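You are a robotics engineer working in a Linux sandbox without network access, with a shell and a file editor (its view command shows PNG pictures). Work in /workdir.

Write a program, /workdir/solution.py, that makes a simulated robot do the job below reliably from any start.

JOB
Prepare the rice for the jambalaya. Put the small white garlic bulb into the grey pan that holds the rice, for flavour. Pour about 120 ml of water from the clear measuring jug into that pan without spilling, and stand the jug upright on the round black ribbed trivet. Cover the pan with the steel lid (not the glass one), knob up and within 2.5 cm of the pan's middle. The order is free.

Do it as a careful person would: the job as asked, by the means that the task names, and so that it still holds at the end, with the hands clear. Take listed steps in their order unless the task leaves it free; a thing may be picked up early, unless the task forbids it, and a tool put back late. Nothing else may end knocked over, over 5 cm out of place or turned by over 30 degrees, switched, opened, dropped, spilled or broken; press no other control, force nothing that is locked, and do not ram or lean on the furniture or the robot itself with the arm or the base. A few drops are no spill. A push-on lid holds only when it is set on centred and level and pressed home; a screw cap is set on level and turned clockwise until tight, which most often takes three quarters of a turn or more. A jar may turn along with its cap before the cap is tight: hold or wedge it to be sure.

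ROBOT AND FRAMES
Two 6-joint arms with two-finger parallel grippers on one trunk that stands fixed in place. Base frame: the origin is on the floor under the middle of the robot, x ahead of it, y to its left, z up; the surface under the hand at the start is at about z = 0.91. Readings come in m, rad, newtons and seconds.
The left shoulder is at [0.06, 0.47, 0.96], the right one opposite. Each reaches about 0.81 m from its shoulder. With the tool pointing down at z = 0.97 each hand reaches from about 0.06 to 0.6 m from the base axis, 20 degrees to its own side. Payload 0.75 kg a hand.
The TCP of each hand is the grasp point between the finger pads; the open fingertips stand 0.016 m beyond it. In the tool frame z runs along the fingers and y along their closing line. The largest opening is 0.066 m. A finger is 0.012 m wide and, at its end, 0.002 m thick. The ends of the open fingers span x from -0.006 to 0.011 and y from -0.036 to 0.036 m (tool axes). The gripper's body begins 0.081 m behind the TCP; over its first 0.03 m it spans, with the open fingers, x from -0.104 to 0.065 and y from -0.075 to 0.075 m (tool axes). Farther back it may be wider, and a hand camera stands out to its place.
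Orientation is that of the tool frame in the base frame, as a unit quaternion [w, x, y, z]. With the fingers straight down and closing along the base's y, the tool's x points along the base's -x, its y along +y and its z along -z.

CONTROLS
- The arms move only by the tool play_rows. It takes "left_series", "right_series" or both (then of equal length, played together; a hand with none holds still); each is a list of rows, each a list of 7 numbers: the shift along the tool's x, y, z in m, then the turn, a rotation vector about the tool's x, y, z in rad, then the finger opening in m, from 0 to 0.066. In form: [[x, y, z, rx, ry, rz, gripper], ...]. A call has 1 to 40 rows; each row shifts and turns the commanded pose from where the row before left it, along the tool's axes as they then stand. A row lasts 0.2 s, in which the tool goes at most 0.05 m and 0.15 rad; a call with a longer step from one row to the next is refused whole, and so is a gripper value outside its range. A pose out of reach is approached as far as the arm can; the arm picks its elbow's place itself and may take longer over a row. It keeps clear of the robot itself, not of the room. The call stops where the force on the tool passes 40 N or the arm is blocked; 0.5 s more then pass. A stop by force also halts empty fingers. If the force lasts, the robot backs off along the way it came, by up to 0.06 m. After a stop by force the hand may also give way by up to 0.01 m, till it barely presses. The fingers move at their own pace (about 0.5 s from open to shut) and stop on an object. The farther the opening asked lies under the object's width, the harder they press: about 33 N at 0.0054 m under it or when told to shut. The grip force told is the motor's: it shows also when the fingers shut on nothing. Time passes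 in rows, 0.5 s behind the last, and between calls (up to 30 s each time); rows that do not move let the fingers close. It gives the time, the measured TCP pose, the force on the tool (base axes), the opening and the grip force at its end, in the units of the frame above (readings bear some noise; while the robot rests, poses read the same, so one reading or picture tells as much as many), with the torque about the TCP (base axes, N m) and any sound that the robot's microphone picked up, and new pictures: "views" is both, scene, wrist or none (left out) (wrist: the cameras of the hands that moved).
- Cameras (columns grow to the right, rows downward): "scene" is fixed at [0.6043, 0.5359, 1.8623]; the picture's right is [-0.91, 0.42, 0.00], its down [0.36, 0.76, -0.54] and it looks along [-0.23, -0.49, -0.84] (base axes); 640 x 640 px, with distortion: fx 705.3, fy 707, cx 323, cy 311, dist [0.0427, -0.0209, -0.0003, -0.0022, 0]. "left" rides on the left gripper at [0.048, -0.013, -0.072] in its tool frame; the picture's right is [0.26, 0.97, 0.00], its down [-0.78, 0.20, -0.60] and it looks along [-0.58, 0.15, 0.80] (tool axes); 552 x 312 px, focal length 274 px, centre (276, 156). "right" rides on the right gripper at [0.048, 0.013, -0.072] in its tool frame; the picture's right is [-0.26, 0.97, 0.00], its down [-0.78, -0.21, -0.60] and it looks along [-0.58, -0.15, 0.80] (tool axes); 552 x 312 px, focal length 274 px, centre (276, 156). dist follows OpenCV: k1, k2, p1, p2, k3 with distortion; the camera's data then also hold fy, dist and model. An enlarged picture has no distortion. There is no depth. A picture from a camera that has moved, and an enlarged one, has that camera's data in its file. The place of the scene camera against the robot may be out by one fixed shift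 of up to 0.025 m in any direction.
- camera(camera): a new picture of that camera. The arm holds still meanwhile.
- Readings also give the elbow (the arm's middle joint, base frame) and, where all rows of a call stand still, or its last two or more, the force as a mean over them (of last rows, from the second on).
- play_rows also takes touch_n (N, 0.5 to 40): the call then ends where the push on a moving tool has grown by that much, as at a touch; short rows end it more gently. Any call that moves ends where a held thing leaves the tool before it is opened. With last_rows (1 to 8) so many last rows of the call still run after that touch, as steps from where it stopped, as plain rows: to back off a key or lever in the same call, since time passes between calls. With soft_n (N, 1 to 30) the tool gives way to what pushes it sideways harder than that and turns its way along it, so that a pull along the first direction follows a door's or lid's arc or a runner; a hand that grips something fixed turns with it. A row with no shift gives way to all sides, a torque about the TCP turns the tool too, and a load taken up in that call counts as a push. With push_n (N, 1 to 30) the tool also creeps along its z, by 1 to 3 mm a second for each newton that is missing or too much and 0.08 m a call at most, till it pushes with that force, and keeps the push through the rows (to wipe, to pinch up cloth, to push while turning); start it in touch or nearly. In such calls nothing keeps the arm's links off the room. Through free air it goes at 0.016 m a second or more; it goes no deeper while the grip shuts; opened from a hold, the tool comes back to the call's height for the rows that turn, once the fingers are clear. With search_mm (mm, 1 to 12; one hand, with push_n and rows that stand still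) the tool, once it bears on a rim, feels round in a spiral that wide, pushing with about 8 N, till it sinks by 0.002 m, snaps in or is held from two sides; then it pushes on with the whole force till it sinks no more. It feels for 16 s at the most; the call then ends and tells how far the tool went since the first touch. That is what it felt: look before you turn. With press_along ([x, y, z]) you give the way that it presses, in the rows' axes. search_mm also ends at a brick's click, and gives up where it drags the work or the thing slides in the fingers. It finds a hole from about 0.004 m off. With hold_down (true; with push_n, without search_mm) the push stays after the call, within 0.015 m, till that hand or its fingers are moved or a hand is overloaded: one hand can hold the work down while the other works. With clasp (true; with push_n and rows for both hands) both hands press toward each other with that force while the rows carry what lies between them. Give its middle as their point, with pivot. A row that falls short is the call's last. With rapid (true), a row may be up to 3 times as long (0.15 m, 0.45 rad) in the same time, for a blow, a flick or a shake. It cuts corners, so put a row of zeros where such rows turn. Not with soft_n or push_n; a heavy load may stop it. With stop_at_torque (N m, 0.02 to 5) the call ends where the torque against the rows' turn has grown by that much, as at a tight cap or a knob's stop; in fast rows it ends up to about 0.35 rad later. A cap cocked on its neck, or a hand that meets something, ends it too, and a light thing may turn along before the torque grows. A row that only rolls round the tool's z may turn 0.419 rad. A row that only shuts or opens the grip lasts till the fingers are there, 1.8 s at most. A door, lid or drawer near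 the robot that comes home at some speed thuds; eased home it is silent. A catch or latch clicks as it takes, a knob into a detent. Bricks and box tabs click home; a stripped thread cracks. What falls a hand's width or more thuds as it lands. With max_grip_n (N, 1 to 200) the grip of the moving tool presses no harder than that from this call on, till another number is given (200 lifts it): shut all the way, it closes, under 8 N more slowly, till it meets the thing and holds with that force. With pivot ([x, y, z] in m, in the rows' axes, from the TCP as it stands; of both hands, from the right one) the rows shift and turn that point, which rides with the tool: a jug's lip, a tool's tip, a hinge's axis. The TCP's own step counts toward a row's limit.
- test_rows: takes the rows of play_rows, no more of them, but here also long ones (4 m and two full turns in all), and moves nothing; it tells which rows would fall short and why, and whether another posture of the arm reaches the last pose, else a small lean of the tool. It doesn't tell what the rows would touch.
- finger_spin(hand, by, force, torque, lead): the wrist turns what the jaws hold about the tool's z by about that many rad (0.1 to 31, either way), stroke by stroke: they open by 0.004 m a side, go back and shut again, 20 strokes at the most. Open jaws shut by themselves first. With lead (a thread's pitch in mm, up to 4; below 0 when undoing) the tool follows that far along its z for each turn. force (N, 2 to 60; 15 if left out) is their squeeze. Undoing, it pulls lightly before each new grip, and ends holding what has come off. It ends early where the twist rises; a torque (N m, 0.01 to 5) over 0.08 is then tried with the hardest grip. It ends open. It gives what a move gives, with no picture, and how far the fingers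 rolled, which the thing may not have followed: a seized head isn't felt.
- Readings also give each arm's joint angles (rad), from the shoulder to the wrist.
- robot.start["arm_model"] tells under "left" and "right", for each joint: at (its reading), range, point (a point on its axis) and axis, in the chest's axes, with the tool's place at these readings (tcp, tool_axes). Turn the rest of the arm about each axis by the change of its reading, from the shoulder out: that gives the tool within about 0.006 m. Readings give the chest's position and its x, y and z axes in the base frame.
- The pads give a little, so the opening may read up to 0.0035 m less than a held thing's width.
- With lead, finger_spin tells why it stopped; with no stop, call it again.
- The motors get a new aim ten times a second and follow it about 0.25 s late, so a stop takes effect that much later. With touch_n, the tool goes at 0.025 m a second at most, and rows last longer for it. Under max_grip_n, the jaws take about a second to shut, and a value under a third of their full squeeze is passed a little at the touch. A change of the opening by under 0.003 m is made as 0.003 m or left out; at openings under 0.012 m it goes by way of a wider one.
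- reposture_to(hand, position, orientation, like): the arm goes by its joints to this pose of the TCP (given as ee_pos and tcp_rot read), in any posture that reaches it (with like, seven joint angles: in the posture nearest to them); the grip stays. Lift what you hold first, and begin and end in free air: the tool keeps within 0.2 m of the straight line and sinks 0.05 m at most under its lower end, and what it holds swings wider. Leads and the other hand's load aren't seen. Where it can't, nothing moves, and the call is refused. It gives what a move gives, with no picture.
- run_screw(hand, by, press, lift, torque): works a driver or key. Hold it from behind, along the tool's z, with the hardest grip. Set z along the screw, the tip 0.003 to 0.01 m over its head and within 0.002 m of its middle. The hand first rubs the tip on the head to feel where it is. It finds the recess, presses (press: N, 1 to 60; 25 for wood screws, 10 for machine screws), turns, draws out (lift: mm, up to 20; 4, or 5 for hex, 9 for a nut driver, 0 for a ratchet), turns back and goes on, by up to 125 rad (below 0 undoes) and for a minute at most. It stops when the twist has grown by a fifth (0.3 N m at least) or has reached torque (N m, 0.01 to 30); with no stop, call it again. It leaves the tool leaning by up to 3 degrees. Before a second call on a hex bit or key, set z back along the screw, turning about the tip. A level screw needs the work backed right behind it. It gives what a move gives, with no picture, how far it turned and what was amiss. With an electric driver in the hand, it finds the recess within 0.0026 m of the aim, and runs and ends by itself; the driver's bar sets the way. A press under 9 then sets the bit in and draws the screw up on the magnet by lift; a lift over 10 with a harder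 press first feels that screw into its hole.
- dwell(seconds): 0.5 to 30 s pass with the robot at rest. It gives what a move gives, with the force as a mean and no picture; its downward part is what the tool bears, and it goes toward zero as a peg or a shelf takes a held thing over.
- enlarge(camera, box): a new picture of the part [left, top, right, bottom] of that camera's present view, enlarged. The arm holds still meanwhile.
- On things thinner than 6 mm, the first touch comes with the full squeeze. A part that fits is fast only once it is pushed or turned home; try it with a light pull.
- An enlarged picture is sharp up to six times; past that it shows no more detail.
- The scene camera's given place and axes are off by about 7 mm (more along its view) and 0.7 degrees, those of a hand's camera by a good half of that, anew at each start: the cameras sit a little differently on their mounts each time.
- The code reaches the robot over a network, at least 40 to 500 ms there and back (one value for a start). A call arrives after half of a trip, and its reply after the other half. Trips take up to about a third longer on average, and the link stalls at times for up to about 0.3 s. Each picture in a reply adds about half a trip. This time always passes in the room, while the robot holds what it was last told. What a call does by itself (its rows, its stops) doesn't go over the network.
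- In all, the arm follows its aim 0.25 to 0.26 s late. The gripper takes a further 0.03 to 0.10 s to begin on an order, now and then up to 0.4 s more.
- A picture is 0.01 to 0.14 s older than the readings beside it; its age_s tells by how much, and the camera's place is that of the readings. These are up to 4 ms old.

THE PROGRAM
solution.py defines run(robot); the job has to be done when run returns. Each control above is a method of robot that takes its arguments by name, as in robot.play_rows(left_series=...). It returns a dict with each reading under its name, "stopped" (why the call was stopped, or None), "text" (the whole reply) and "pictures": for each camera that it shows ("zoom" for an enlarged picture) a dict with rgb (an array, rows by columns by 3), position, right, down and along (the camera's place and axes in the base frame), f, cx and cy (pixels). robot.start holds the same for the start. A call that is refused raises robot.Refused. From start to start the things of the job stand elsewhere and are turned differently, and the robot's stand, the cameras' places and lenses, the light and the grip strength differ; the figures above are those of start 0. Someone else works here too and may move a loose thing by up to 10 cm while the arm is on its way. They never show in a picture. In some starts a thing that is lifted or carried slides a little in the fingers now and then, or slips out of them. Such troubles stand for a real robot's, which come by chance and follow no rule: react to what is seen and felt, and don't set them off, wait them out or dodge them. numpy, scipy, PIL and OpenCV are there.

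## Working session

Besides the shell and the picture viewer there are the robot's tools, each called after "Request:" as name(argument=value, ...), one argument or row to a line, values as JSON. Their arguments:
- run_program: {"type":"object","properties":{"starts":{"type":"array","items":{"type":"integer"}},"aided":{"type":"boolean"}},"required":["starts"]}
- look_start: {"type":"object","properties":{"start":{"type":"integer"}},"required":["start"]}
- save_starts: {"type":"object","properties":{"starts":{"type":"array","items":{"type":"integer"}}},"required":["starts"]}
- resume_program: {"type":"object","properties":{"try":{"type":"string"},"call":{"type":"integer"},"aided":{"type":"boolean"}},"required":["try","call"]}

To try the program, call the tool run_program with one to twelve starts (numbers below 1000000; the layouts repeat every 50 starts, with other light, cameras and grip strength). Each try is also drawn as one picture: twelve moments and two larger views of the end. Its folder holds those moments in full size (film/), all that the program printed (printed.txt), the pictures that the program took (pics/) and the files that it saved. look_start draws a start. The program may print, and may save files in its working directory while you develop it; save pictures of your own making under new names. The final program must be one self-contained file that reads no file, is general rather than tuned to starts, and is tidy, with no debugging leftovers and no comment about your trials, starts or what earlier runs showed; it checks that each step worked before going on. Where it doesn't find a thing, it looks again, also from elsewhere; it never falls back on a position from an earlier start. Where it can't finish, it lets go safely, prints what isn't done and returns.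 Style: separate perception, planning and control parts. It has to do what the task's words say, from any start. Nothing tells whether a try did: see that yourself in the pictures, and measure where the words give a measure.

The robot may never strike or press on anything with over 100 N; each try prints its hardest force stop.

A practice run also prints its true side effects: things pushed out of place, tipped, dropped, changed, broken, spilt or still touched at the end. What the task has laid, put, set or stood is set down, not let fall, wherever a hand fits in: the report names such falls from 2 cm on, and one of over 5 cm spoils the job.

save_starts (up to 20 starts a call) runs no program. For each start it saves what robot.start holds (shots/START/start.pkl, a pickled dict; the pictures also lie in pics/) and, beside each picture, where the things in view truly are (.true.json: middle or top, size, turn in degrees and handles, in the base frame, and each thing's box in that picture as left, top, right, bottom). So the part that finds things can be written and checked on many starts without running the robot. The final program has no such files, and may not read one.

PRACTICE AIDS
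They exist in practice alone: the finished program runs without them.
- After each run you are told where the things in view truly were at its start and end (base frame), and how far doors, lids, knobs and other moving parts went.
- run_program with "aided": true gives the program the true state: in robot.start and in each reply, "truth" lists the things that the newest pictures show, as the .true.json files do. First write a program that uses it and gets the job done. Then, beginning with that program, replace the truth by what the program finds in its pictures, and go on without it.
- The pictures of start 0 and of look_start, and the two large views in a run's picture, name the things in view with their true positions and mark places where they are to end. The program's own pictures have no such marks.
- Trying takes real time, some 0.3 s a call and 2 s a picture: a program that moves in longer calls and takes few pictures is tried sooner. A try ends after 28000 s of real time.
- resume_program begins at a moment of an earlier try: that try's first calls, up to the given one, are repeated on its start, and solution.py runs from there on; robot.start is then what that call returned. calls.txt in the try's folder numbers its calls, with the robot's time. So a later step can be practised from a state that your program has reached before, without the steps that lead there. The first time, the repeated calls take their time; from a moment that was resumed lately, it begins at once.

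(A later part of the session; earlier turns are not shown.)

```bash
cd /workdir && cat build.sh && wc -l src/* && cat src/p0_head.py src/p4_world.py
```

```text
#!/bin/sh
# build.sh            -> final solution.py ; build.sh dev [extra files] -> with logging wrapper
cd /workdir
if [ "$1" = dev ]; then shift; cat src/p*.py dev/wrap.py "$@" > solution.py; else cat src/p*.py > solution.py; fi
python3 -c "import ast;ast.parse(open('/workdir/solution.py').read())"
   107 src/p0_head.py
   208 src/p1_engine.py
   199 src/p2_shapes.py
   294 src/p3_find.py
   177 src/p4_world.py
   503 src/p5_plan.py
   266 src/p6_arm.py
   395 src/p7_job.py
  2149 total
"""Prepare the rice: water and garlic into the pan, jug onto the trivet, steel lid on the pan.

The file has four parts: perception (outline models fitted to pictures), planning (arm
kinematics and choice of poses), control (motion of one arm) and the job itself.
Lengths are in metres, angles in radians and volumes in millilitres.
"""
import re
from dataclasses import dataclass
from functools import cached_property, lru_cache
from itertools import product

import cv2
import numpy as np
from scipy.spatial.transform import Rotation

COUNTER = 0.91
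UP = np.array([0.0, 0.0, 1.0])
rad = np.radians


class Trouble(Exception):
    """The job cannot be carried on."""


class Setback(Trouble):
    """A step went wrong in a way that another attempt may mend."""


def unit(vector):
    return np.asarray(vector, float) / np.linalg.norm(vector)


def turn(rotvec):
    return cv2.Rodrigues(np.asarray(rotvec, float))[0]


def rotvec_of(rotation):
    return Rotation.from_matrix(rotation).as_rotvec()


def yawed(angle):
    return turn(UP * angle)


def level_direction(angle):
    return np.array([np.cos(angle), np.sin(angle), 0.0])


def bearing(vector):
    return np.arctan2(vector[1], vector[0])


def wrapped(angle):
    return (angle + np.pi) % (2 * np.pi) - np.pi


def righting(rotation):
    """The least turn that stands a frame's z upright."""
    axis = np.cross(rotation[:, 2], UP)
    return turn(axis * np.arccos(np.clip(rotation[2, 2], -1, 1)) / max(np.linalg.norm(axis), 1e-9))


def level_distance(a, b):
    return np.hypot(a[0] - b[0], a[1] - b[1])


@dataclass(frozen=True)
class Pose:
    """A place and an orientation; calling it takes points from its frame to the outer one."""
    at: np.ndarray
    axes: np.ndarray

    def __call__(self, points):
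        return np.asarray(points) @ self.axes.T + self.at

    def __matmul__(self, other):
        return Pose(self(other.at), self.axes @ other.axes)

    def inverse(self):
        return Pose(-self.axes.T @ self.at, self.axes.T)

    def shifted(self, shift):
        return Pose(self.at + shift, self.axes)

    def advanced(self, distance):
        return self.shifted(self.axes[:, 2] * distance)

    def turned(self, rotation, pivot):
        return Pose(pivot + rotation @ (self.at - pivot), rotation @ self.axes)

    def towards(self, other, share):
        swing = rotvec_of(other.axes @ self.axes.T)
        return Pose(self.at + share * (other.at - self.at), turn(share * swing) @ self.axes)

    def gap_to(self, other):
        """Distance and angle to another pose."""
        return np.linalg.norm(other.at - self.at), np.linalg.norm(rotvec_of(other.axes @ self.axes.T))

    @property
    def yaw(self):
        return bearing(self.axes[:, 0])

    @property
    def tilt(self):
        return np.arccos(np.clip(self.axes[2, 2], -1, 1))




CLEARLY_SEEN = 0.55  # a fit that is this snug is good enough to read the jug's scale by


class World:
    """Where the things stand. A thing that is in a hand has no entry."""

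    def __init__(self):
        self.poses, self.clutter = {}, []
        self.water = None  # in the jug, when it last stood and was clearly seen

    def __getitem__(self, shape):
        return self.poses[shape]

    @property
    def lid_seat(self):
        return self[PAN].at + UP * (PAN_HEIGHT - LID_EDGE)

    @property
    def jug_seat(self):
        return self[TRIVET].at + UP * TRIVET_HEIGHT

    def obstacles(self, besides=None):
        """Cylinders with their tops measured from the counter."""
        return self.clutter + [
            Cylinder(*pose([part.x, part.y, 0])[:2], part.radius, part.top + pose.at[2] - COUNTER, hollow=part.hollow)
            for shape, pose in self.poses.items() if shape is not besides for part in shape.bulk]

    def has_room_for(self, shape, place):
        return all(level_distance(pose.at, place) > other.radius + shape.radius - 0.025
                   for other, pose in self.poses.items() if other is not shape)

    def note_jars(self, view, radius):
        for place in spice_jars(view):
            known = any(level_distance(place, [jar.x, jar.y]) < 0.05 for jar in self.clutter)
            if not known and all(level_distance(place, pose.at) > shape.radius + 0.03 for shape, pose in self.poses.items()):
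                self.clutter.append(Cylinder(place[0], place[1], radius, 0.106))

    def hide_others(self, view, shape, guess):
        """Ignore the pan where it stands in front of a thing on the counter, and the lid where it covers the pan."""
        if PAN in self.poses and guess.at[2] < COUNTER + 0.03 and level_distance(self[PAN].at, guess.at) > PAN_FLANGE:
            if shape is not PAN and level_distance(self[PAN].at, view.camera.at) < level_distance(guess.at, view.camera.at):
                view.hide(self[PAN](PAN.hull))
        if shape is PAN and LID in self.poses and self[LID].at[2] > COUNTER + PAN_HEIGHT / 2:
            view.hide(self[LID](LID.hull))

    def candidates(self, view, shape, vertical, tilt):
        """Sightings of a thing anywhere on the free counter, the likeliest first."""
        for other in (PAN, LID, TRIVET):
            if other in self.poses and other is not shape:
                view.hide(self[other](other.hull))
        tiles = [Pose(np.array([x, y, COUNTER]), np.eye(3))
                 for x in (0.35, 0.55, 0.75) for y in (-0.5, -0.3, -0.1, 0.1, 0.3, 0.5)]
        poses = [pose for pose in likely_poses(view, shape, tiles, 0.1, vertical, 60)
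                 if self.has_room_for(shape, pose.at) and shape.plausible(view, pose)]
        sightings = [refine(view, shape, pose, tilt) for pose in poses[:8]]
        return sorted((each for each in sightings if each.merit > 0.35), key=lambda each: -each.merit)


class SceneCamera:
    """Finds and measures things with the fixed camera. Its frame, once levelled, is the world's."""

    def __init__(self, robot, world, arms):
        self.robot, self.world, self.arms = robot, world, arms
        self.picture = robot.start["pictures"]["scene"]
        self.correction = None

    @property
    def eye(self):
        reported = np.array(self.picture["position"])
        return self.correction(reported) if self.correction else reported

    def view_of(self, picture, depth=np.inf):
        """A picture without those parts of the arms that are nearer than a depth."""
        camera = View.reported_camera(picture)
        view = View(picture, self.correction @ camera if self.correction else camera)
        for arm in self.arms:
            for block in arm.blocks():
                if np.linalg.norm(block - self.eye, axis=1).min() < depth:
                    view.hide(block)
        return view

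    def overview(self):
        self.picture = self.robot.camera(camera="scene")["pictures"]["scene"]
        return self.view_of(self.picture)

    def close_up(self, point, radius, depth=np.inf):
        whole = self.view_of(self.picture)
        half = int(np.clip(radius * whole.pixels_per_metre(point), 54, min(whole.width, whole.height) // 2))
        column, row = np.clip(whole.project(point), half, [whole.width - half, whole.height - half]).astype(int).tolist()
        box = [column - half, row - half, column + half, row + half]
        return self.view_of(self.robot.enlarge(camera="scene", box=box)["pictures"]["zoom"], depth)

    def look_at(self, shape, guess):
        middle = guess(UP * shape.height / 2)
        if shape is JUG:
            view = self.close_up(middle, 0.145, np.linalg.norm(guess(UP * JUG_HEIGHT) - self.eye))
        else:
            view = self.close_up(middle, shape.radius + 0.03)
        self.world.hide_others(view, shape, guess)
        for arm in self.arms:
            if arm.load and arm.load.shape not in (shape, JUG):
                view.hide(arm.held(arm.load.shape.hull))
        return view

    def sight_held(self, shape, expected):
        """A view of a thing in a hand, and its sighting; it may have slid or turned in the fingers."""
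        view, sightings = self.look_at(shape, expected), []
        for across, vertical, tilt, least, swing in [(0.022, 0.018, 0.045, 0.45, 0.25), (0.045, 0.045, 0.1, 0.45, 0.4),
                                                     (0.05, 0.045, 0.21, 0.55, 0.4)]:
            sightings.append(locate(view, shape, expected, across, vertical, tilt, least, swing))
            if sightings[-1] and sightings[-1].snugness > CLEARLY_SEEN:
                break
        return view, best_of(filter(None, sightings), 0.45)

    def sight_tool(self, arm):
        """The pose of an empty hand as its fingertips show it, or None."""
        view = self.close_up(arm.tool.at, 0.14, depth=0)
        for block in arm.blocks()[:-4]:
            view.hide(block)
        return sight_fingers(view, arm.tool, arm.width, 0.028)

    def drift(self, shape):
        """How far a thing has moved from its known place: infinite if it is gone, and 0 if it is out of sight."""
        known = self.world[shape]
        view = self.look_at(shape, known)
        sighting = refine(view, shape, known, 0.015, 0.02 if shape is JUG else 1e-4, [0.008] * 3)
        if sighting.shown < 0.2:
            return 0.0
        if not sighting.beats(shape.least_support) or (shape is GARLIC and not shape.plausible(view, sighting.pose)):
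            return np.inf
        return level_distance(self.on_level(sighting.pose, known.at[2]).at, known.at)

    def confirm(self, shape, guess, least=0.5):
        """Take a close look at a thing that stands at about this place and at this height.

        If it is there, enter it in the world and give its pose as seen.
        """
        view = self.look_at(shape, guess)
        sighting = locate(view, shape, guess, 0.028, 0.012, 0.02, least)
        if not (sighting and shape.plausible(view, sighting.pose)):
            return None
        pose, height = (sighting.pose, guess.at[2]) if self.correction else (self.level_by(sighting.pose), COUNTER)
        self.world.poses[shape] = self.on_level(pose, height)
        if shape is JUG and sighting.snugness > CLEARLY_SEEN:
            self.world.water = water_in(view, pose)
        return pose

    def level_by(self, standing):
        """Correct the camera's pose so that a thing stands upright on the counter."""
        rotation = righting(standing.axes)
        foot = standing.at * [1, 1, 0] + UP * COUNTER
        self.correction = Pose(foot - rotation @ standing.at, rotation)
        return self.correction @ standing

    def on_level(self, pose, height):
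        """A pose stood upright, and slid along the line of sight to a height."""
        ray = pose.at - self.eye
        return Pose(pose.at + ray * (height - pose.at[2]) / ray[2], yawed(pose.yaw))

    def find(self, shape):
        """Look for a thing where it last was, then all over the picture, then all over it enlarged."""
        last = self.world.poses.pop(shape, None)
        if last and self.confirm(shape, last):
            return True
        spots = [np.array([x, y, COUNTER]) for y in (0.15, -0.15, 0.45, -0.45) for x in (0.4, 0.7)]
        if last:
            spots.sort(key=lambda spot: level_distance(spot, last.at))
        for spot in [None] + spots:
            view = self.overview() if spot is None else self.close_up(spot, 0.27)
            sought, vertical = JUG_BODY if shape is JUG else shape, 0.008 if self.correction else 0.03
            for candidate in self.world.candidates(view, sought, vertical, 0.012)[:3 if spot is None else 1]:
                height = COUNTER if self.correction else candidate.pose.at[2]
                if self.confirm(shape, self.on_level(candidate.pose, height)):
                    return True
        return False
```

```bash
cd /workdir && cat src/p7_job.py
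```

```text
# ======================================================================================
# The job
# ======================================================================================

ATTEMPTS = 5
MOST_MISSING = 20  # of the water, when the jug's scale is read at the end
GRASP_PLANS = {GARLIC: Planner.garlic_grasp, LID: Planner.lid_grasp, JUG: Planner.jug_grasp}


class Job:
    def __init__(self, robot):
        self.robot, self.world = robot, World()
        self.left, self.right = self.arms = Arm(robot, "left"), Arm(robot, "right")
        self.scene = SceneCamera(robot, self.world, self.arms)
        self.world_shift = np.zeros(3)  # of the world against the robot's own frame
        self.twist_over_pan = np.eye(3)
        self.taken_from, self.waiting_pose, self.dosing = {}, {}, None

    def planner(self, arm):
        return Planner(arm.side, arm.offset, arm.twist, self.world, self.scene.eye)

    @staticmethod
    def route_of(plan, purpose):
        if plan.cost == np.inf:
            raise Setback(f"there is no clear way to {purpose}")
        return plan.route[1:]

    # ---- getting about

    def travel(self, arm, goal):
        arm.move(self.planner(arm).travel(arm.tool, goal).route[1:], BRISK)

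    def carry(self, arm, goal):
        plan = self.planner(arm).carry(arm.tool, goal, arm.load)
        arm.go(self.route_of(plan, f"carry the {arm.load.shape.name}"), STEADY, 0.006)

    def stand_by(self, arm):
        """Take an empty hand to the side, and a full one back over the place of its load."""
        goal = self.waiting_pose[arm.side] if arm.load else parking_pose(arm.side)
        if arm.tool.gap_to(goal)[0] > 0.07:
            (self.carry if arm.load else self.travel)(arm, goal)

    def look_down_at(self, arm, point):
        self.travel(arm, self.planner(arm).viewpoint(point, arm.mount))

    # ---- looking

    def search_with_hands(self, shape):
        for x, y in [(0.42, 0.15), (0.42, -0.2), (0.42, 0.38), (0.42, -0.4), (0.62, 0.2), (0.62, -0.25)]:
            arm = self.left if y > 0 else self.right
            if arm.load:
                continue
            self.look_down_at(arm, np.array([x, y, COUNTER]))
            view = arm.view()
            self.stand_by(arm)
            found = self.world.candidates(view, JUG_BODY if shape is JUG else shape, 0.025, 0.04)
            sighting = found[0] if found and found[0].merit > 0.62 else None
            if sighting and shape is JUG:
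                sighting = with_heading(view, sighting.pose)
            if sighting:
                self.world.poses[shape] = Pose(sighting.pose.at * [1, 1, 0] + UP * COUNTER, yawed(sighting.pose.yaw))
                self.scene.confirm(shape, self.world[shape])
                return True
        return False

    def find(self, shape):
        """Bring a thing's place up to date: by a close look, a wide one, or from the hands."""
        if shape in self.world.poses and self.scene.confirm(shape, self.world[shape], 0.4):
            return
        for arm in self.arms:
            self.stand_by(arm)
        if not (self.scene.find(shape) or self.search_with_hands(shape)):
            raise Setback(f"the {shape.name} is nowhere to be seen")

    def still_there(self, shape):
        if self.scene.drift(shape) > 0.008:
            raise Setback(f"the {shape.name} is not where it was")

    def calibrate(self, arm, angle):
        """See all standing things from the hand, and take any difference for an error of the arm."""
        sighting = register(arm.view(), self.world.poses, arm.tool.at, angle)
        if sighting and level_distance(sighting.pose(arm.tool.at), arm.tool.at) < 0.035:
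            arm.correct_to(sighting.pose.inverse() @ arm.tool)

    def home_in(self, arm, shape, across):
        """See one thing from the hand, and take the difference for an error of the arm."""
        known, view = self.world[shape], arm.view()
        self.world.hide_others(view, shape, known)
        tilt = 0.002 if shape is GARLIC else 0.065
        sighting = locate(view, shape, known, across, min(across, 0.025), tilt, least=0.4)
        if sighting:
            arm.correct_to(known @ sighting.pose.inverse() @ arm.tool)
        else:
            self.still_there(shape)

    def measure_load(self, arm):
        """Correct the arm and the hold by how the scene camera sees the held thing; gives the pose seen."""
        _, sighting = self.scene.sight_held(arm.load.shape, arm.held)
        if sighting:
            arm.correct_by_load(sighting.pose)
        return sighting and sighting.pose

    # ---- picking up

    def aim(self, arm, shape, across):
        """Correct the arm near a thing. The clear jug shows too little of itself there to the hand's camera."""
        if shape is JUG:
            self.still_there(shape)
            arm.correct_to(self.scene.sight_tool(arm) or arm.tool)
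        else:
            self.home_in(arm, shape, across)

    def approach(self, arm, shape):
        """Look at a thing from above, choose a grasp and go to its start; gives the grip and the way in."""
        self.find(shape)
        arm.offset, arm.opening = self.world_shift, FULLY_OPEN
        arm.twist = self.twist_over_pan if arm is self.left else np.eye(3)
        self.look_down_at(arm, self.world[shape](UP * shape.height / 2))
        if shape is GARLIC:
            self.home_in(arm, shape, 0.045)
        else:
            self.calibrate(arm, rad(8))
        plan = GRASP_PLANS[shape](self.planner(arm), arm.tool)
        *way, standoff, near, grasp = self.route_of(plan, f"the {shape.name}")
        arm.go([*way, standoff], BRISK, 0.005)
        self.aim(arm, shape, 0.035 if shape is LID else 0.022)
        return plan.grip, standoff, near, grasp

    def close_in(self, arm, grip, near, grasp):
        shape = grip.shape
        arm.opening = min(grip.opening + 0.012, FULLY_OPEN)
        arm.go([near], STEADY, 0.003)
        self.aim(arm, shape, 0.014)
        arm.settle(near, 0.005)
        arm.go([near.towards(grasp, 0.42)], GENTLE, 0.003)
        arm.opening = grip.opening
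        arm.go([grasp], GENTLE, 0.003)
        if shape is JUG:
            self.still_there(shape)
        else:
            self.home_in(arm, shape, 0.014)
            arm.settle(grasp, 0.004)
        arm.grip(Load.taken(grip, self.world[shape], arm.tool))

    def try_hold(self, arm):
        """Lift the load a little and see that it holds. The grip on the knob narrows when that slides."""
        shape = arm.load.shape
        _, free, self.waiting_pose[arm.side] = self.planner(arm).lift(arm.tool, arm.load)
        if shape is JUG:
            arm.leads.bear_jug()
        arm.move([free.towards(self.waiting_pose[arm.side], 0.2)], GENTLE)
        if shape is LID and arm.grip_width - arm.width > 0.0015:
            raise Setback(f"the {shape.name} slides in the fingers")
        seen = shape is JUG and self.measure_load(arm)
        if seen and seen.at[2] < COUNTER + 0.01:
            raise Setback(f"the {arm.forget_load().shape.name} did not come up with the hand")

    def pick(self, arm, shape):
        grip, standoff, near, grasp = self.approach(arm, shape)
        try:
            self.close_in(arm, grip, near, grasp)
            self.try_hold(arm)
        except Setback:
            if arm.load:
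                arm.lower(grasp)
                arm.release()
            arm.set_fingers(grip.opening)
            arm.move([near, standoff], STEADY)
            raise
        self.taken_from[shape] = self.world.poses.pop(shape).at

    def take_jug(self):
        """Take the jug by its handle. If the planner has it taken by the rim, that is to turn it first."""
        arm = self.right
        for _ in range(3):
            if not arm.load:
                self.pick(arm, JUG)
            if arm.load.grip is BY_HANDLE:
                return
            planner = self.planner(arm)
            route = self.route_of(planner.restand(arm.tool, arm.load, planner.handy_stands(self.taken_from[JUG])),
                                  "turn the jug")
            self.put_down(arm, route, (route[-1] @ arm.load.in_tool).at - UP * HOVER)
        raise Setback("the jug's handle is out of reach")

    # ---- setting down

    def hold_at(self, arm, pose_for):
        """Bring the held thing, as the scene camera sees it, to the pose that goes with its present heading."""
        for _ in range(3):
            self.measure_load(arm)
            goal = pose_for(arm.held.yaw)
            distance, angle = arm.held.gap_to(goal)
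            if distance > 0.004 or angle > rad(1.5):
                arm.go([arm.load.tool_for(goal)], GENTLE, 0.003)
            if distance < 0.015 and angle < rad(4):
                break
        return goal

    def set_down(self, arm, seat, support=None):
        plan = self.planner(arm).set_down(arm.tool, arm.load, seat)
        self.put_down(arm, self.route_of(plan, f"the place for the {arm.load.shape.name}"), seat, support)

    def put_down(self, arm, route, seat, support=None):
        """Follow a route that ends over a seat, lower the load onto it and take the hand away."""
        shape = arm.load.shape
        arm.go(route, STEADY, 0.006)
        seated = self.hold_at(arm, lambda heading: Pose(seat + UP * HOVER, yawed(heading))).shifted(-UP * HOVER)
        hover = arm.tool
        try:
            if support:
                self.still_there(support)
            arm.lower(arm.load.tool_for(seated))
            if support:
                self.still_there(support)
        except Setback:
            arm.move([hover], GENTLE)
            raise
        arm.release()
        self.world.poses[shape] = seated
        arm.move([arm.tool.advanced(-0.06)], (0.05, 0.2))
        self.stand_by(arm)

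    def check_seated(self, shape, seat, tolerance):
        pose = self.scene.confirm(shape, self.world[shape], 0.4)
        if not pose:
            raise Setback(f"the {shape.name} is not where it was set down")
        if level_distance(self.world[shape].at, seat) > tolerance or pose.tilt > rad(8):
            raise Setback(f"the {shape.name} does not sit well")

    # ---- pouring

    def water_in_hand(self):
        """The water in the held jug. While that is hard to make out, the jug is shown in other places.

        The hold is corrected only if the jug has turned in the fingers, so that the rounds of pouring compare well.
        """
        arm, readings = self.right, []
        for place in (None, self.planner(arm).raised(arm.tool, 0.035), self.waiting_pose[arm.side]):
            if place:
                self.carry(arm, place)
            view, sighting = self.scene.sight_held(JUG, arm.held)
            if sighting:
                readings.append((sighting.snugness, water_in(view, sighting.pose)))
                if sighting.snugness > CLEARLY_SEEN:
                    if (arm.held.inverse() @ sighting.pose).tilt > rad(2.2):
                        arm.correct_by_load(sighting.pose)
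                    break
        if not readings:
            raise Setback("the jug in the hand cannot be made out")
        return max(readings)[1]

    def tip(self, heading, tilt):
        """Tip the jug over the pan, hold it till the stream has died down, and right it. Gives the tilt reached."""
        arm, planner = self.right, self.planner(self.right)
        sweep = planner.tipping(arm.load, heading, tilt)

        def nod(to, speed, rest=1):
            arm.move([planner.nodded(arm.tool, arm.load, heading, to)], (0.05, speed), rest)

        try:
            arm.go(sweep[1:], (0.07, rad(13)), 0.008)
            self.still_there(PAN)
            nod(tilt - rad(1.5), rad(4))
            nod(tilt, rad(3), rest=12)
            reached = arm.held.tilt
            nod(tilt - LAST_NOD, rad(12))
            return reached
        finally:
            if arm.load:
                way_back = [pose for pose in sweep[:0:-1] if (pose @ arm.load.in_tool).tilt < arm.held.tilt - rad(3)]
                arm.move(way_back + sweep[:1], (0.07, rad(14)), rest=4)

    def pour(self):
        """Pour in rounds; the water's level shows what each has given, and so how far to tip the jug next."""
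        arm = self.right
        self.find(PAN)
        arm.go(self.route_of(self.planner(arm).pour(arm.tool, arm.load), "the side of the pan"), STEADY, 0.006)
        upright = self.hold_at(arm, lambda heading: pouring_pose(self.world[PAN], heading, 0.0))
        for _ in range(8):
            volume = self.water_in_hand()
            self.dosing = self.dosing or Dosing(volume)
            self.dosing.note(volume)
            if self.dosing.enough:
                return
            if arm.held.gap_to(upright)[0] > 0.025:
                self.carry(arm, arm.load.tool_for(upright))
            tilt, self.dosing.last_tilt = self.dosing.next_tilt(), None
            self.dosing.last_tilt = self.tip(upright.yaw, tilt)
        raise Trouble("too little water came out of the jug")

    # ---- the steps

    def survey(self):
        """Find everything, then learn from a look into the pan how the world lies against the robot."""
        for arm in self.arms:
            self.stand_by(arm)
        for shape in (PAN, LID, TRIVET, JUG, GARLIC):
            self.find(shape)
        self.world.note_jars(self.scene.view_of(self.scene.picture), 0.027)
        self.world.note_jars(self.right.view(), 0.04)
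        self.look_down_at(self.left, self.world[PAN](UP * PAN_HEIGHT / 2))
        self.home_in(self.left, PAN, 0.075)
        self.calibrate(self.left, rad(6))
        self.still_there(PAN)
        self.world_shift, self.twist_over_pan = self.left.offset, self.left.twist

    def garlic_in_pan(self):
        """Look into the pan; the part of its floor that the rim hides counts if the counter is bare."""
        self.look_down_at(self.left, self.world[PAN](UP * PAN_HEIGHT / 2))
        self.calibrate(self.left, rad(6))
        inside = garlic_shows_in(self.left.view(), self.world[PAN])
        self.stand_by(self.left)
        self.find(PAN)
        return inside or not self.scene.find(GARLIC)

    def add_garlic(self):
        arm = self.left
        if not arm.load:
            if GARLIC in self.taken_from and GARLIC not in self.world.poses and self.garlic_in_pan():
                return
            self.pick(arm, GARLIC)
        self.find(PAN)
        arm.offset, arm.twist = self.world_shift, self.twist_over_pan
        *way, entry, _ = self.route_of(self.planner(arm).into_pan(arm.tool, arm.load), "the pan")
        arm.go([*way, self.planner(arm).peek_at_pan(entry, arm.mount)], (0.12, 0.6), 0.012)
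        self.calibrate(arm, rad(6))
        *way, entry, bottom = self.route_of(self.planner(arm).into_pan(arm.tool, arm.load), "the pan")
        arm.go([*way, entry], STEADY, 0.005)
        self.still_there(PAN)
        try:
            arm.go([entry.towards(bottom, 0.3)], STEADY, 0.004)
            self.still_there(PAN)
            arm.lower(bottom)
            self.still_there(PAN)
            arm.release()
        finally:
            arm.move([entry.shifted(UP * 0.015)], (0.05, 0.3))
        if not self.garlic_in_pan():
            raise Setback("the garlic is not in the pan")

    def add_water(self):
        """Pour, stand the jug on the trivet, and read its scale once more as it stands."""
        self.take_jug()
        if not (self.dosing and self.dosing.enough):
            self.pour()
        self.find(TRIVET)
        self.set_down(self.right, self.world.jug_seat, TRIVET)
        self.world.water = self.dosing.volume
        self.check_seated(JUG, self.world.jug_seat, 0.035)
        print(f"Water poured into the pan: {self.dosing.at_first - self.world.water:.0f} ml")
        if self.world.water - self.dosing.volume + self.dosing.missing > MOST_MISSING:
            self.dosing.volume, self.dosing.last_tilt, self.dosing.tilt_error = self.world.water, None, None
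            raise Setback("too little water is in the pan")

    def cover_pan(self):
        if not self.left.load:
            self.pick(self.left, LID)
        self.find(PAN)
        self.set_down(self.left, self.world.lid_seat, PAN)
        self.check_seated(LID, self.world.lid_seat, 0.015)

    def attempt(self, step):
        for _ in range(ATTEMPTS - 1):
            try:
                return step()
            except Setback as setback:
                print(f"Trying again, because {setback}.")
        return step()

    def wind_up(self):
        """Put back whatever is still held, and take the hands away."""
        for arm in self.arms:
            try:
                if arm.load:
                    self.set_down(arm, self.taken_from[arm.load.shape])
                self.stand_by(arm)
            except (Trouble, self.robot.Refused) as trouble:
                print(f"The {arm.side} arm stays where it is, because {trouble}.")


def run(robot):
    job = Job(robot)
    steps = [("find the things", job.survey), ("put the garlic into the pan", job.add_garlic),
             ("pour the water and stand the jug on the trivet", job.add_water), ("cover the pan", job.cover_pan)]
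    for number, (_, step) in enumerate(steps):
        try:
            job.attempt(step)
        except (Trouble, robot.Refused) as trouble:
            print(f"Stopping, because {trouble}. Not done: " + ", ".join(name for name, _ in steps[number:]) + ".")
            job.wind_up()
            return
    print("Done.")
```

```bash
cd /workdir && cat src/p3_find.py
```

```text
def colour_of(view, points):
    """Median colour of those points that the picture shows."""
    pixels = view.project(points)
    visible = view.shows(pixels)
    return np.median(view.sample(view.rgb, pixels)[visible], axis=0) + 1 if visible.sum() > 5 else None


def disc(radius, height):
    return np.concatenate([circle(radius * share, height, 24) for share in (0.35, 0.7, 1.0)])


def tint(view, inside, around):
    """Colour of some points as a multiple of the colour of their surroundings."""
    inner, outer = colour_of(view, inside), colour_of(view, around)
    return np.ones(3) if inner is None or outer is None else inner / outer


def looks_like_pan(view, pose):
    return tint(view, pose(circle(0.075, PAN_HEIGHT)), pose(circle(0.09, PAN_HEIGHT))).mean() < 0.7


def looks_like_lid(view, pose):
    """It has a dark knob in its middle; under a glare, only the knob's edge is dark."""
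    edge = [(kind, pose(points)) for kind, points in knob_outline(pose.inverse()(view.camera.at))]
    return (tint(view, pose(disc(0.015, KNOB_TOP - 0.003)), pose(circle(0.05, 0.02))).mean() < 0.8
            or match(view, edge, 1.5, np.zeros((1, 3)), stride=1)[0] > 0.4)


def looks_like_trivet(view, pose):
    return tint(view, pose(circle(0.086, 0.016)), pose(circle(0.115, 0.0))).mean() < 0.8


def looks_like_garlic(view, pose):
    """It is among the lightest things in the picture, and a little warmer in colour than the counter."""
    skin = pose(disc(0.016, 0.022))
    colour, (red, green, blue) = colour_of(view, skin), tint(view, skin, pose(circle(0.05, 0.0)))
    light = colour is not None and colour[1] > 0.5 * np.percentile(view.rgb[::8, ::8, 1], 85)
    return light and green > 0.6 and 1.02 < red / blue < 1.6 and red > 0.99 * green


def garlic_shows_in(view, pan):
    """Whether a smooth, light patch that is redder than the grey rim lies within the pan's mouth."""
    rim = colour_of(view, pan(circle(0.09, PAN_HEIGHT)))
    if rim is None:
        return False
    mouth = np.zeros((view.height, view.width), np.uint8)
    cv2.fillConvexPoly(mouth, view.project(pan(circle(0.078, PAN_HEIGHT, 48))).round().astype(np.int32), 1)
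    red, green, _ = np.moveaxis(cv2.GaussianBlur(view.rgb, (0, 0), 2) / rim, 2, 0)
    light = view.layers["light"]
    grain = cv2.GaussianBlur(np.abs(light - cv2.GaussianBlur(light, (0, 0), 2)), (0, 0), 2)
    patch = (mouth > 0) & (red > 1.04 * green) & (green > 0.5) & (grain < 0.06)
    return np.sqrt(patch.sum()) / view.pixels_per_metre(pan.at) > 0.014


@dataclass(frozen=True)
class Cylinder:
    x: float
    y: float
    radius: float
    top: float
    bottom: float = 0.0
    hollow: float = -1.0  # the inner radius of a tube


@dataclass(frozen=True, eq=False)
class Shape:
    name: str
    outline: callable
    slack: float  # by how much the real outline may differ from this one
    bulk: tuple  # cylinders that enclose it, the widest first
    least_support: float  # that it has in a close look, even when something hovers over it
    colour_test: callable = None
    most_blur: float = 4.0  # in pixels, that its edges stand

    @property
    def radius(self):
        return self.bulk[0].radius

    @property
    def height(self):
        return max(part.top for part in self.bulk)

    @cached_property
    def hull(self):
        return np.concatenate([circle(part.radius, z, 8 + int(200 * part.radius)) + [part.x, part.y, 0]
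                               for part in self.bulk
                               for z in np.linspace(part.bottom, part.top, 2 + int((part.top - part.bottom) / 0.02))])

    def curves(self, view, pose):
        return self.outline(pose.inverse()(view.camera.at))

    def plausible(self, view, pose):
        return self.colour_test is None or self.colour_test(view, pose)


JUG_BULK = (Cylinder(0, 0, 0.06, JUG_HEIGHT, 0.09), Cylinder(0, 0, 0.0555, 0.075),
            Cylinder(-0.058, 0, 0.013, JUG_HEIGHT, 0.135), Cylinder(0.094, 0, 0.011, 0.137, 0.03))
JUG = Shape("jug", jug_outline, 0.0003, JUG_BULK, 0.5)
JUG_BODY = Shape("jug", jug_without_heading, 0.0003, JUG_BULK, 0.5)
JUG_RIM = Shape("jug", round_rim, 0.0004, JUG_BULK, 0.5, most_blur=1.5)
PAN = Shape("pan", pan_outline, 0.0007,
            (Cylinder(0, 0, PAN_FLANGE, PAN_HEIGHT, hollow=PAN_MOUTH),), 0.42, looks_like_pan)
LID = Shape("steel lid", lid_outline, 0.0005,
            (Cylinder(0, 0, LID_RADIUS, 0.012), Cylinder(0, 0, KNOB_RADIUS, 0.054)), 0.35, looks_like_lid)
TRIVET = Shape("trivet", trivet_outline, 0.0008,
               (Cylinder(0, 0, TRIVET_RADIUS, TRIVET_HEIGHT),), 0.28, looks_like_trivet)
GARLIC = Shape("garlic", garlic_outline, 0.0013,
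               (Cylinder(0, 0, GARLIC_RADIUS, 0.03, 0.008), Cylinder(0, 0, 0.014, 0.051)), 0.45, looks_like_garlic)


def rough_scores(view, shape, pose, across, vertical):
    """Shifts of the pose within a flat box, spaced to suit the picture, and how well each fits."""
    middle = pose(UP * shape.height / 2)
    ray, distance = unit(middle - view.camera.at), np.linalg.norm(middle - view.camera.at)
    scale = view.focal[0] / distance
    blur = float(np.clip(round(shape.radius * scale / 20) / 2 + 0.5, 1.5, shape.most_blur))
    step = 1.5 * blur / scale
    side = unit(np.cross(ray, UP + [1e-3, 0, 0]))
    axes = np.array([side, np.cross(ray, side), ray])
    limits = np.array([across, across, vertical])
    steps = [step, step, min(step * distance / shape.radius, vertical / max(abs(ray[2]), 0.1))]
    ticks = [np.arange(-np.ceil(size / each), np.ceil(size / each) + 1) * each
             for size, each in zip(np.abs(axes) @ limits, steps)]
    shifts = np.stack(np.meshgrid(*ticks), axis=-1).reshape(-1, 3) @ axes
    shifts = shifts[(np.abs(shifts) <= limits).all(axis=1)]
    shifts = shifts[view.frames(middle + shifts, shape.radius * scale)]
    if not len(shifts):
        return shifts, np.zeros(0)
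    curves = [(kind, pose(points)) for kind, points in shape.curves(view, pose)]
    return shifts, match(view, curves, blur, shifts)


def likely_poses(view, shape, guesses, across, vertical, count):
    """The most promising poses in boxes around one or more guesses of the same orientation."""
    rough = [rough_scores(view, shape, guess, across, vertical) for guess in guesses]
    places = np.concatenate([guess.at + shifts for guess, (shifts, _) in zip(guesses, rough)])
    scores = np.concatenate([scores for _, scores in rough])
    return [Pose(at, guesses[0].axes) for at in peaks(places, scores, 0.4 * shape.radius, count)]


def polish(view, shape, pose, spread, reach):
    slack = max(1.0, shape.slack * view.pixels_per_metre(pose(UP * shape.height / 2)))
    return fit_outline(view, shape.curves(view, pose), pose, spread, reach, slack)


def refine(view, shape, pose, tilt, twist=1e-4, shift=(0.01, 0.01, 0.01)):
    """Fit a thing that is nearly in place; tilt and twist tell how far its orientation may be off."""
    spread = [*shift, tilt, tilt, twist]
    reach = 3 + shape.radius * view.pixels_per_metre(pose(UP * shape.height / 2)) * (0.04 + 0.7 * tilt)
    return polish(view, shape, polish(view, shape, pose, spread, reach).pose, np.multiply(spread, 0.3), 2.5)


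def best_of(sightings, least):
    best = max(sightings, key=lambda each: each.snugness * min(each.shown, 0.6), default=None)
    return best if best and best.beats(least) else None


def locate(view, shape, guess, across, vertical, tilt, least=0.45, swing=np.pi):
    """The best sighting of a thing in a box around a guess, or None; swing is how far a jug may be turned."""
    if shape is JUG:
        rim = locate(view, JUG_RIM, guess, across, vertical, tilt, 0.2)
        jug = rim and with_heading(view, rim.pose, swing, 0.2)
        return jug and best_of(snuggest_jug(view, jug.pose), least)
    leans = [np.zeros(3)]
    if tilt > 0.04:
        leans += [tilt * level_direction(angle) for angle in rad(np.arange(0, 360, 60))]
    guesses = [guess.turned(turn(lean), guess(UP * shape.height / 2)) for lean in leans]
    shift = np.minimum([across, across, vertical], 0.02) / 2
    sightings = [refine(view, shape, pose, min(tilt, 0.04), shift=shift)
                 for each in guesses for pose in likely_poses(view, shape, [each], across, vertical, 2)]
    return best_of(sightings + [polish(view, shape, guess, [*shift, 0.02, 0.02, 1e-4], 4)], least)


def heading_score(view, jug):
    """How well spout and handle show; the handle counts less, as other edges of the glass look like it."""
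    spout, handle = [("glint", jug_rim()[92:132])], jug_handle(jug.inverse()(view.camera.at))
    return sum(weight * match(view, curves, 1.5, jug.at[None], jug.axes, stride=2)[0]
               for weight, curves in [(0.6, spout), (0.4, handle)])


def with_heading(view, body, swing=np.pi, least=0.45):
    """The whole jug, given its round body: spout and handle are tried at every heading within a swing.

    A small swing means that the heading is roughly known, and then small turns are preferred.
    """
    def turned(angle):
        return body @ Pose(np.zeros(3), yawed(angle))

    def score(angle):
        return heading_score(view, turned(angle)) * np.exp(-2 * angle ** 2 * (swing < 1))

    angles = np.arange(-swing, swing, rad(2))
    rated = []
    for angle, in peaks(angles[:, None], np.array([score(angle) for angle in angles]) + 1e-6, 0.15, 4):
        sighting = refine(view, JUG, turned(angle), 0.01, 0.04, [0.002] * 3)
        rated.append((score(angle) + sighting.snugness, sighting))
    best = max(rated, key=lambda each: each[0])[1]
    return best if best.beats(least) else None


def with_water(view, start):
    """The jug and its water fitted together."""
    pose = fit_outline(view, JUG.curves(view, start), start, [0.003] * 3 + [0.005, 0.005, 0.03], 4).pose
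    eye, level = pose.inverse()(view.camera.at), level_of(water_in(view, pose, step=0.0004))
    curves = jug_outline(eye) + water_outline(eye, level, pose.axes.T @ UP)
    return fit_outline(view, curves, pose, [0.003] * 3 + [0.007, 0.007, 0.02], 3)


def snuggest_jug(view, jug):
    """Glass shows many edges side by side, so the fit is begun from several depths and leans."""
    sightings = []
    for depths, nods in [((-0.03, -0.015, 0, 0.015, 0.03), (-1.3, 0, 1.3)), ((-0.009, 0, 0.009), (-0.9, 0.9))]:
        top = jug(UP * JUG_HEIGHT)
        ray = unit(top - view.camera.at)
        sightings += [with_water(view, jug.turned(turn(nod * unit(np.cross(ray, UP))), top).shifted(depth * ray))
                      for depth in depths for nod in rad(nods)]
        jug = max(sightings, key=lambda each: each.snugness).pose
    return sightings


def register(view, things, tcp, angle):
    """The motion that lays several things, all together, on the picture of a hand that may be turned by an angle."""
    curves = [(kind, pose(points)) for shape, pose in things.items() for kind, points in shape.curves(view, pose)]
    curves = [(kind, points) for kind, points in curves if view.frames(points, 0).mean() > 0.15]
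    if not curves:
        return None
    ticks = np.linspace(-angle, angle, 2 * int(angle / rad(2)) * 2 + 1)
    swings = np.stack(np.meshgrid(ticks, ticks, ticks[::2]), axis=-1).reshape(-1, 3) @ view.camera.axes.T
    rotations = Rotation.from_rotvec(swings).as_matrix()
    scores = match(view, curves, 3.0, tcp - rotations @ tcp, rotations)
    sightings = []
    for swing in peaks(swings, scores, rad(3), 4):
        rough = Pose(tcp - turn(swing) @ tcp, turn(swing))
        first = fit_outline(view, curves, rough, [0.005] * 3 + [0.02] * 3, 9, 2.0, tcp)
        sightings.append(fit_outline(view, curves, first.pose, [0.002] * 3 + [0.007] * 3, 3, 1.5, tcp))
    best = best_of(sightings, 0.45)
    return best if best and best.shown > 0.25 else None


def water_in(view, jug, least=80, most=700, step=0.0001):
    """The volume of water in a nearly upright jug."""
    levels = np.arange(level_of(least), level_of(most), step)
    pixels = view.project(jug(water_edge(levels, jug.axes.T @ UP)))
    visible = view.shows(pixels)
    edges = clarity(view.contrast("water", 1.5, pixels, outward(pixels)) / 2) * visible
    scores = edges.sum(axis=1) / np.maximum(visible.sum(axis=1), 0.5 * pixels.shape[1])
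    return volume_at(levels[scores.argmax()])


def spice_jars(view):
    """The places of all round yellow patches the size of a jar's cap."""
    red, green, blue = np.moveaxis(cv2.GaussianBlur(view.rgb, (0, 0), 1.0), 2, 0)
    yellow = (green > 1.5 * blue + 15) & (green > 0.66 * red) & (green < 1.05 * red) & (view.usable > 0)
    _, _, stats, middles = cv2.connectedComponentsWithStats(yellow.astype(np.uint8))
    jars = []
    for (_, _, width, height, area), middle in zip(stats[1:], middles[1:]):
        place = view.place_of(middle, COUNTER + 0.098)
        if 0.02 < np.sqrt(area) / view.pixels_per_metre(place) < 0.055 and area > 0.4 * max(width, height) ** 2:
            jars.append(place)
    return jars


def sight_fingers(view, tool, opening, across):
    """The tool's pose by its fingertips, in a picture from afar.

    That does not show their depth, so it is chosen to keep them near the expected place, above all its height.
    """
    curves = finger_silhouette(tool.inverse()(view.camera.at), opening)
    both_show = np.concatenate([view.shows(view.project(tool(points))) for _, points in curves]).mean() > 0.7
    spread = [0.004, 0.004, 1e-4] + [0.06 if both_show else 0.015] * 3
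    ticks = np.arange(-across, across + 0.001, 0.002)
    shifts, sightings = np.stack(np.meshgrid(ticks, ticks, 0.0), axis=-1).reshape(-1, 3), []
    for swing in rad([-7, 0, 7] if both_show else [0]):
        guess = tool.turned(yawed(swing), tool.at)
        scores = match(view, [(kind, guess(points)) for kind, points in curves], 3.0, shifts)
        for start in map(guess.shifted, peaks(shifts, scores, 0.005, 3)):
            sightings.append(fit_outline(view, curves, start, spread, 7, 1.5, start.at))
    best = best_of(sightings, 0.45)
    if not best:
        return None
    ray, weights = best.pose.at - view.camera.at, np.array([1, 1, 3.5])
    return best.pose.shifted(ray * ((weights * ray) @ (tool.at - best.pose.at)) / ((weights * ray) @ ray))


def camera_mount(picture, tool, opening):
    """The hand camera's pose in the tool frame, corrected by where it shows the fingers."""
    reported = tool.inverse() @ View.reported_camera(picture)
    view, curves = View(picture, reported), finger_outline(opening)
    shifts = np.mgrid[-12:13:1.5, -12:13:1.5, -8:9:4].reshape(3, -1).T / 1000
    rough = Pose(shifts[match(view, curves, 2.0, shifts).argmax()], np.eye(3))
    fingers = fit_outline(view, curves, rough, [0.005] * 3 + [0.007] * 3, 6)
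    return fingers.pose.inverse() @ reported if fingers.support > 0.5 else reported
```

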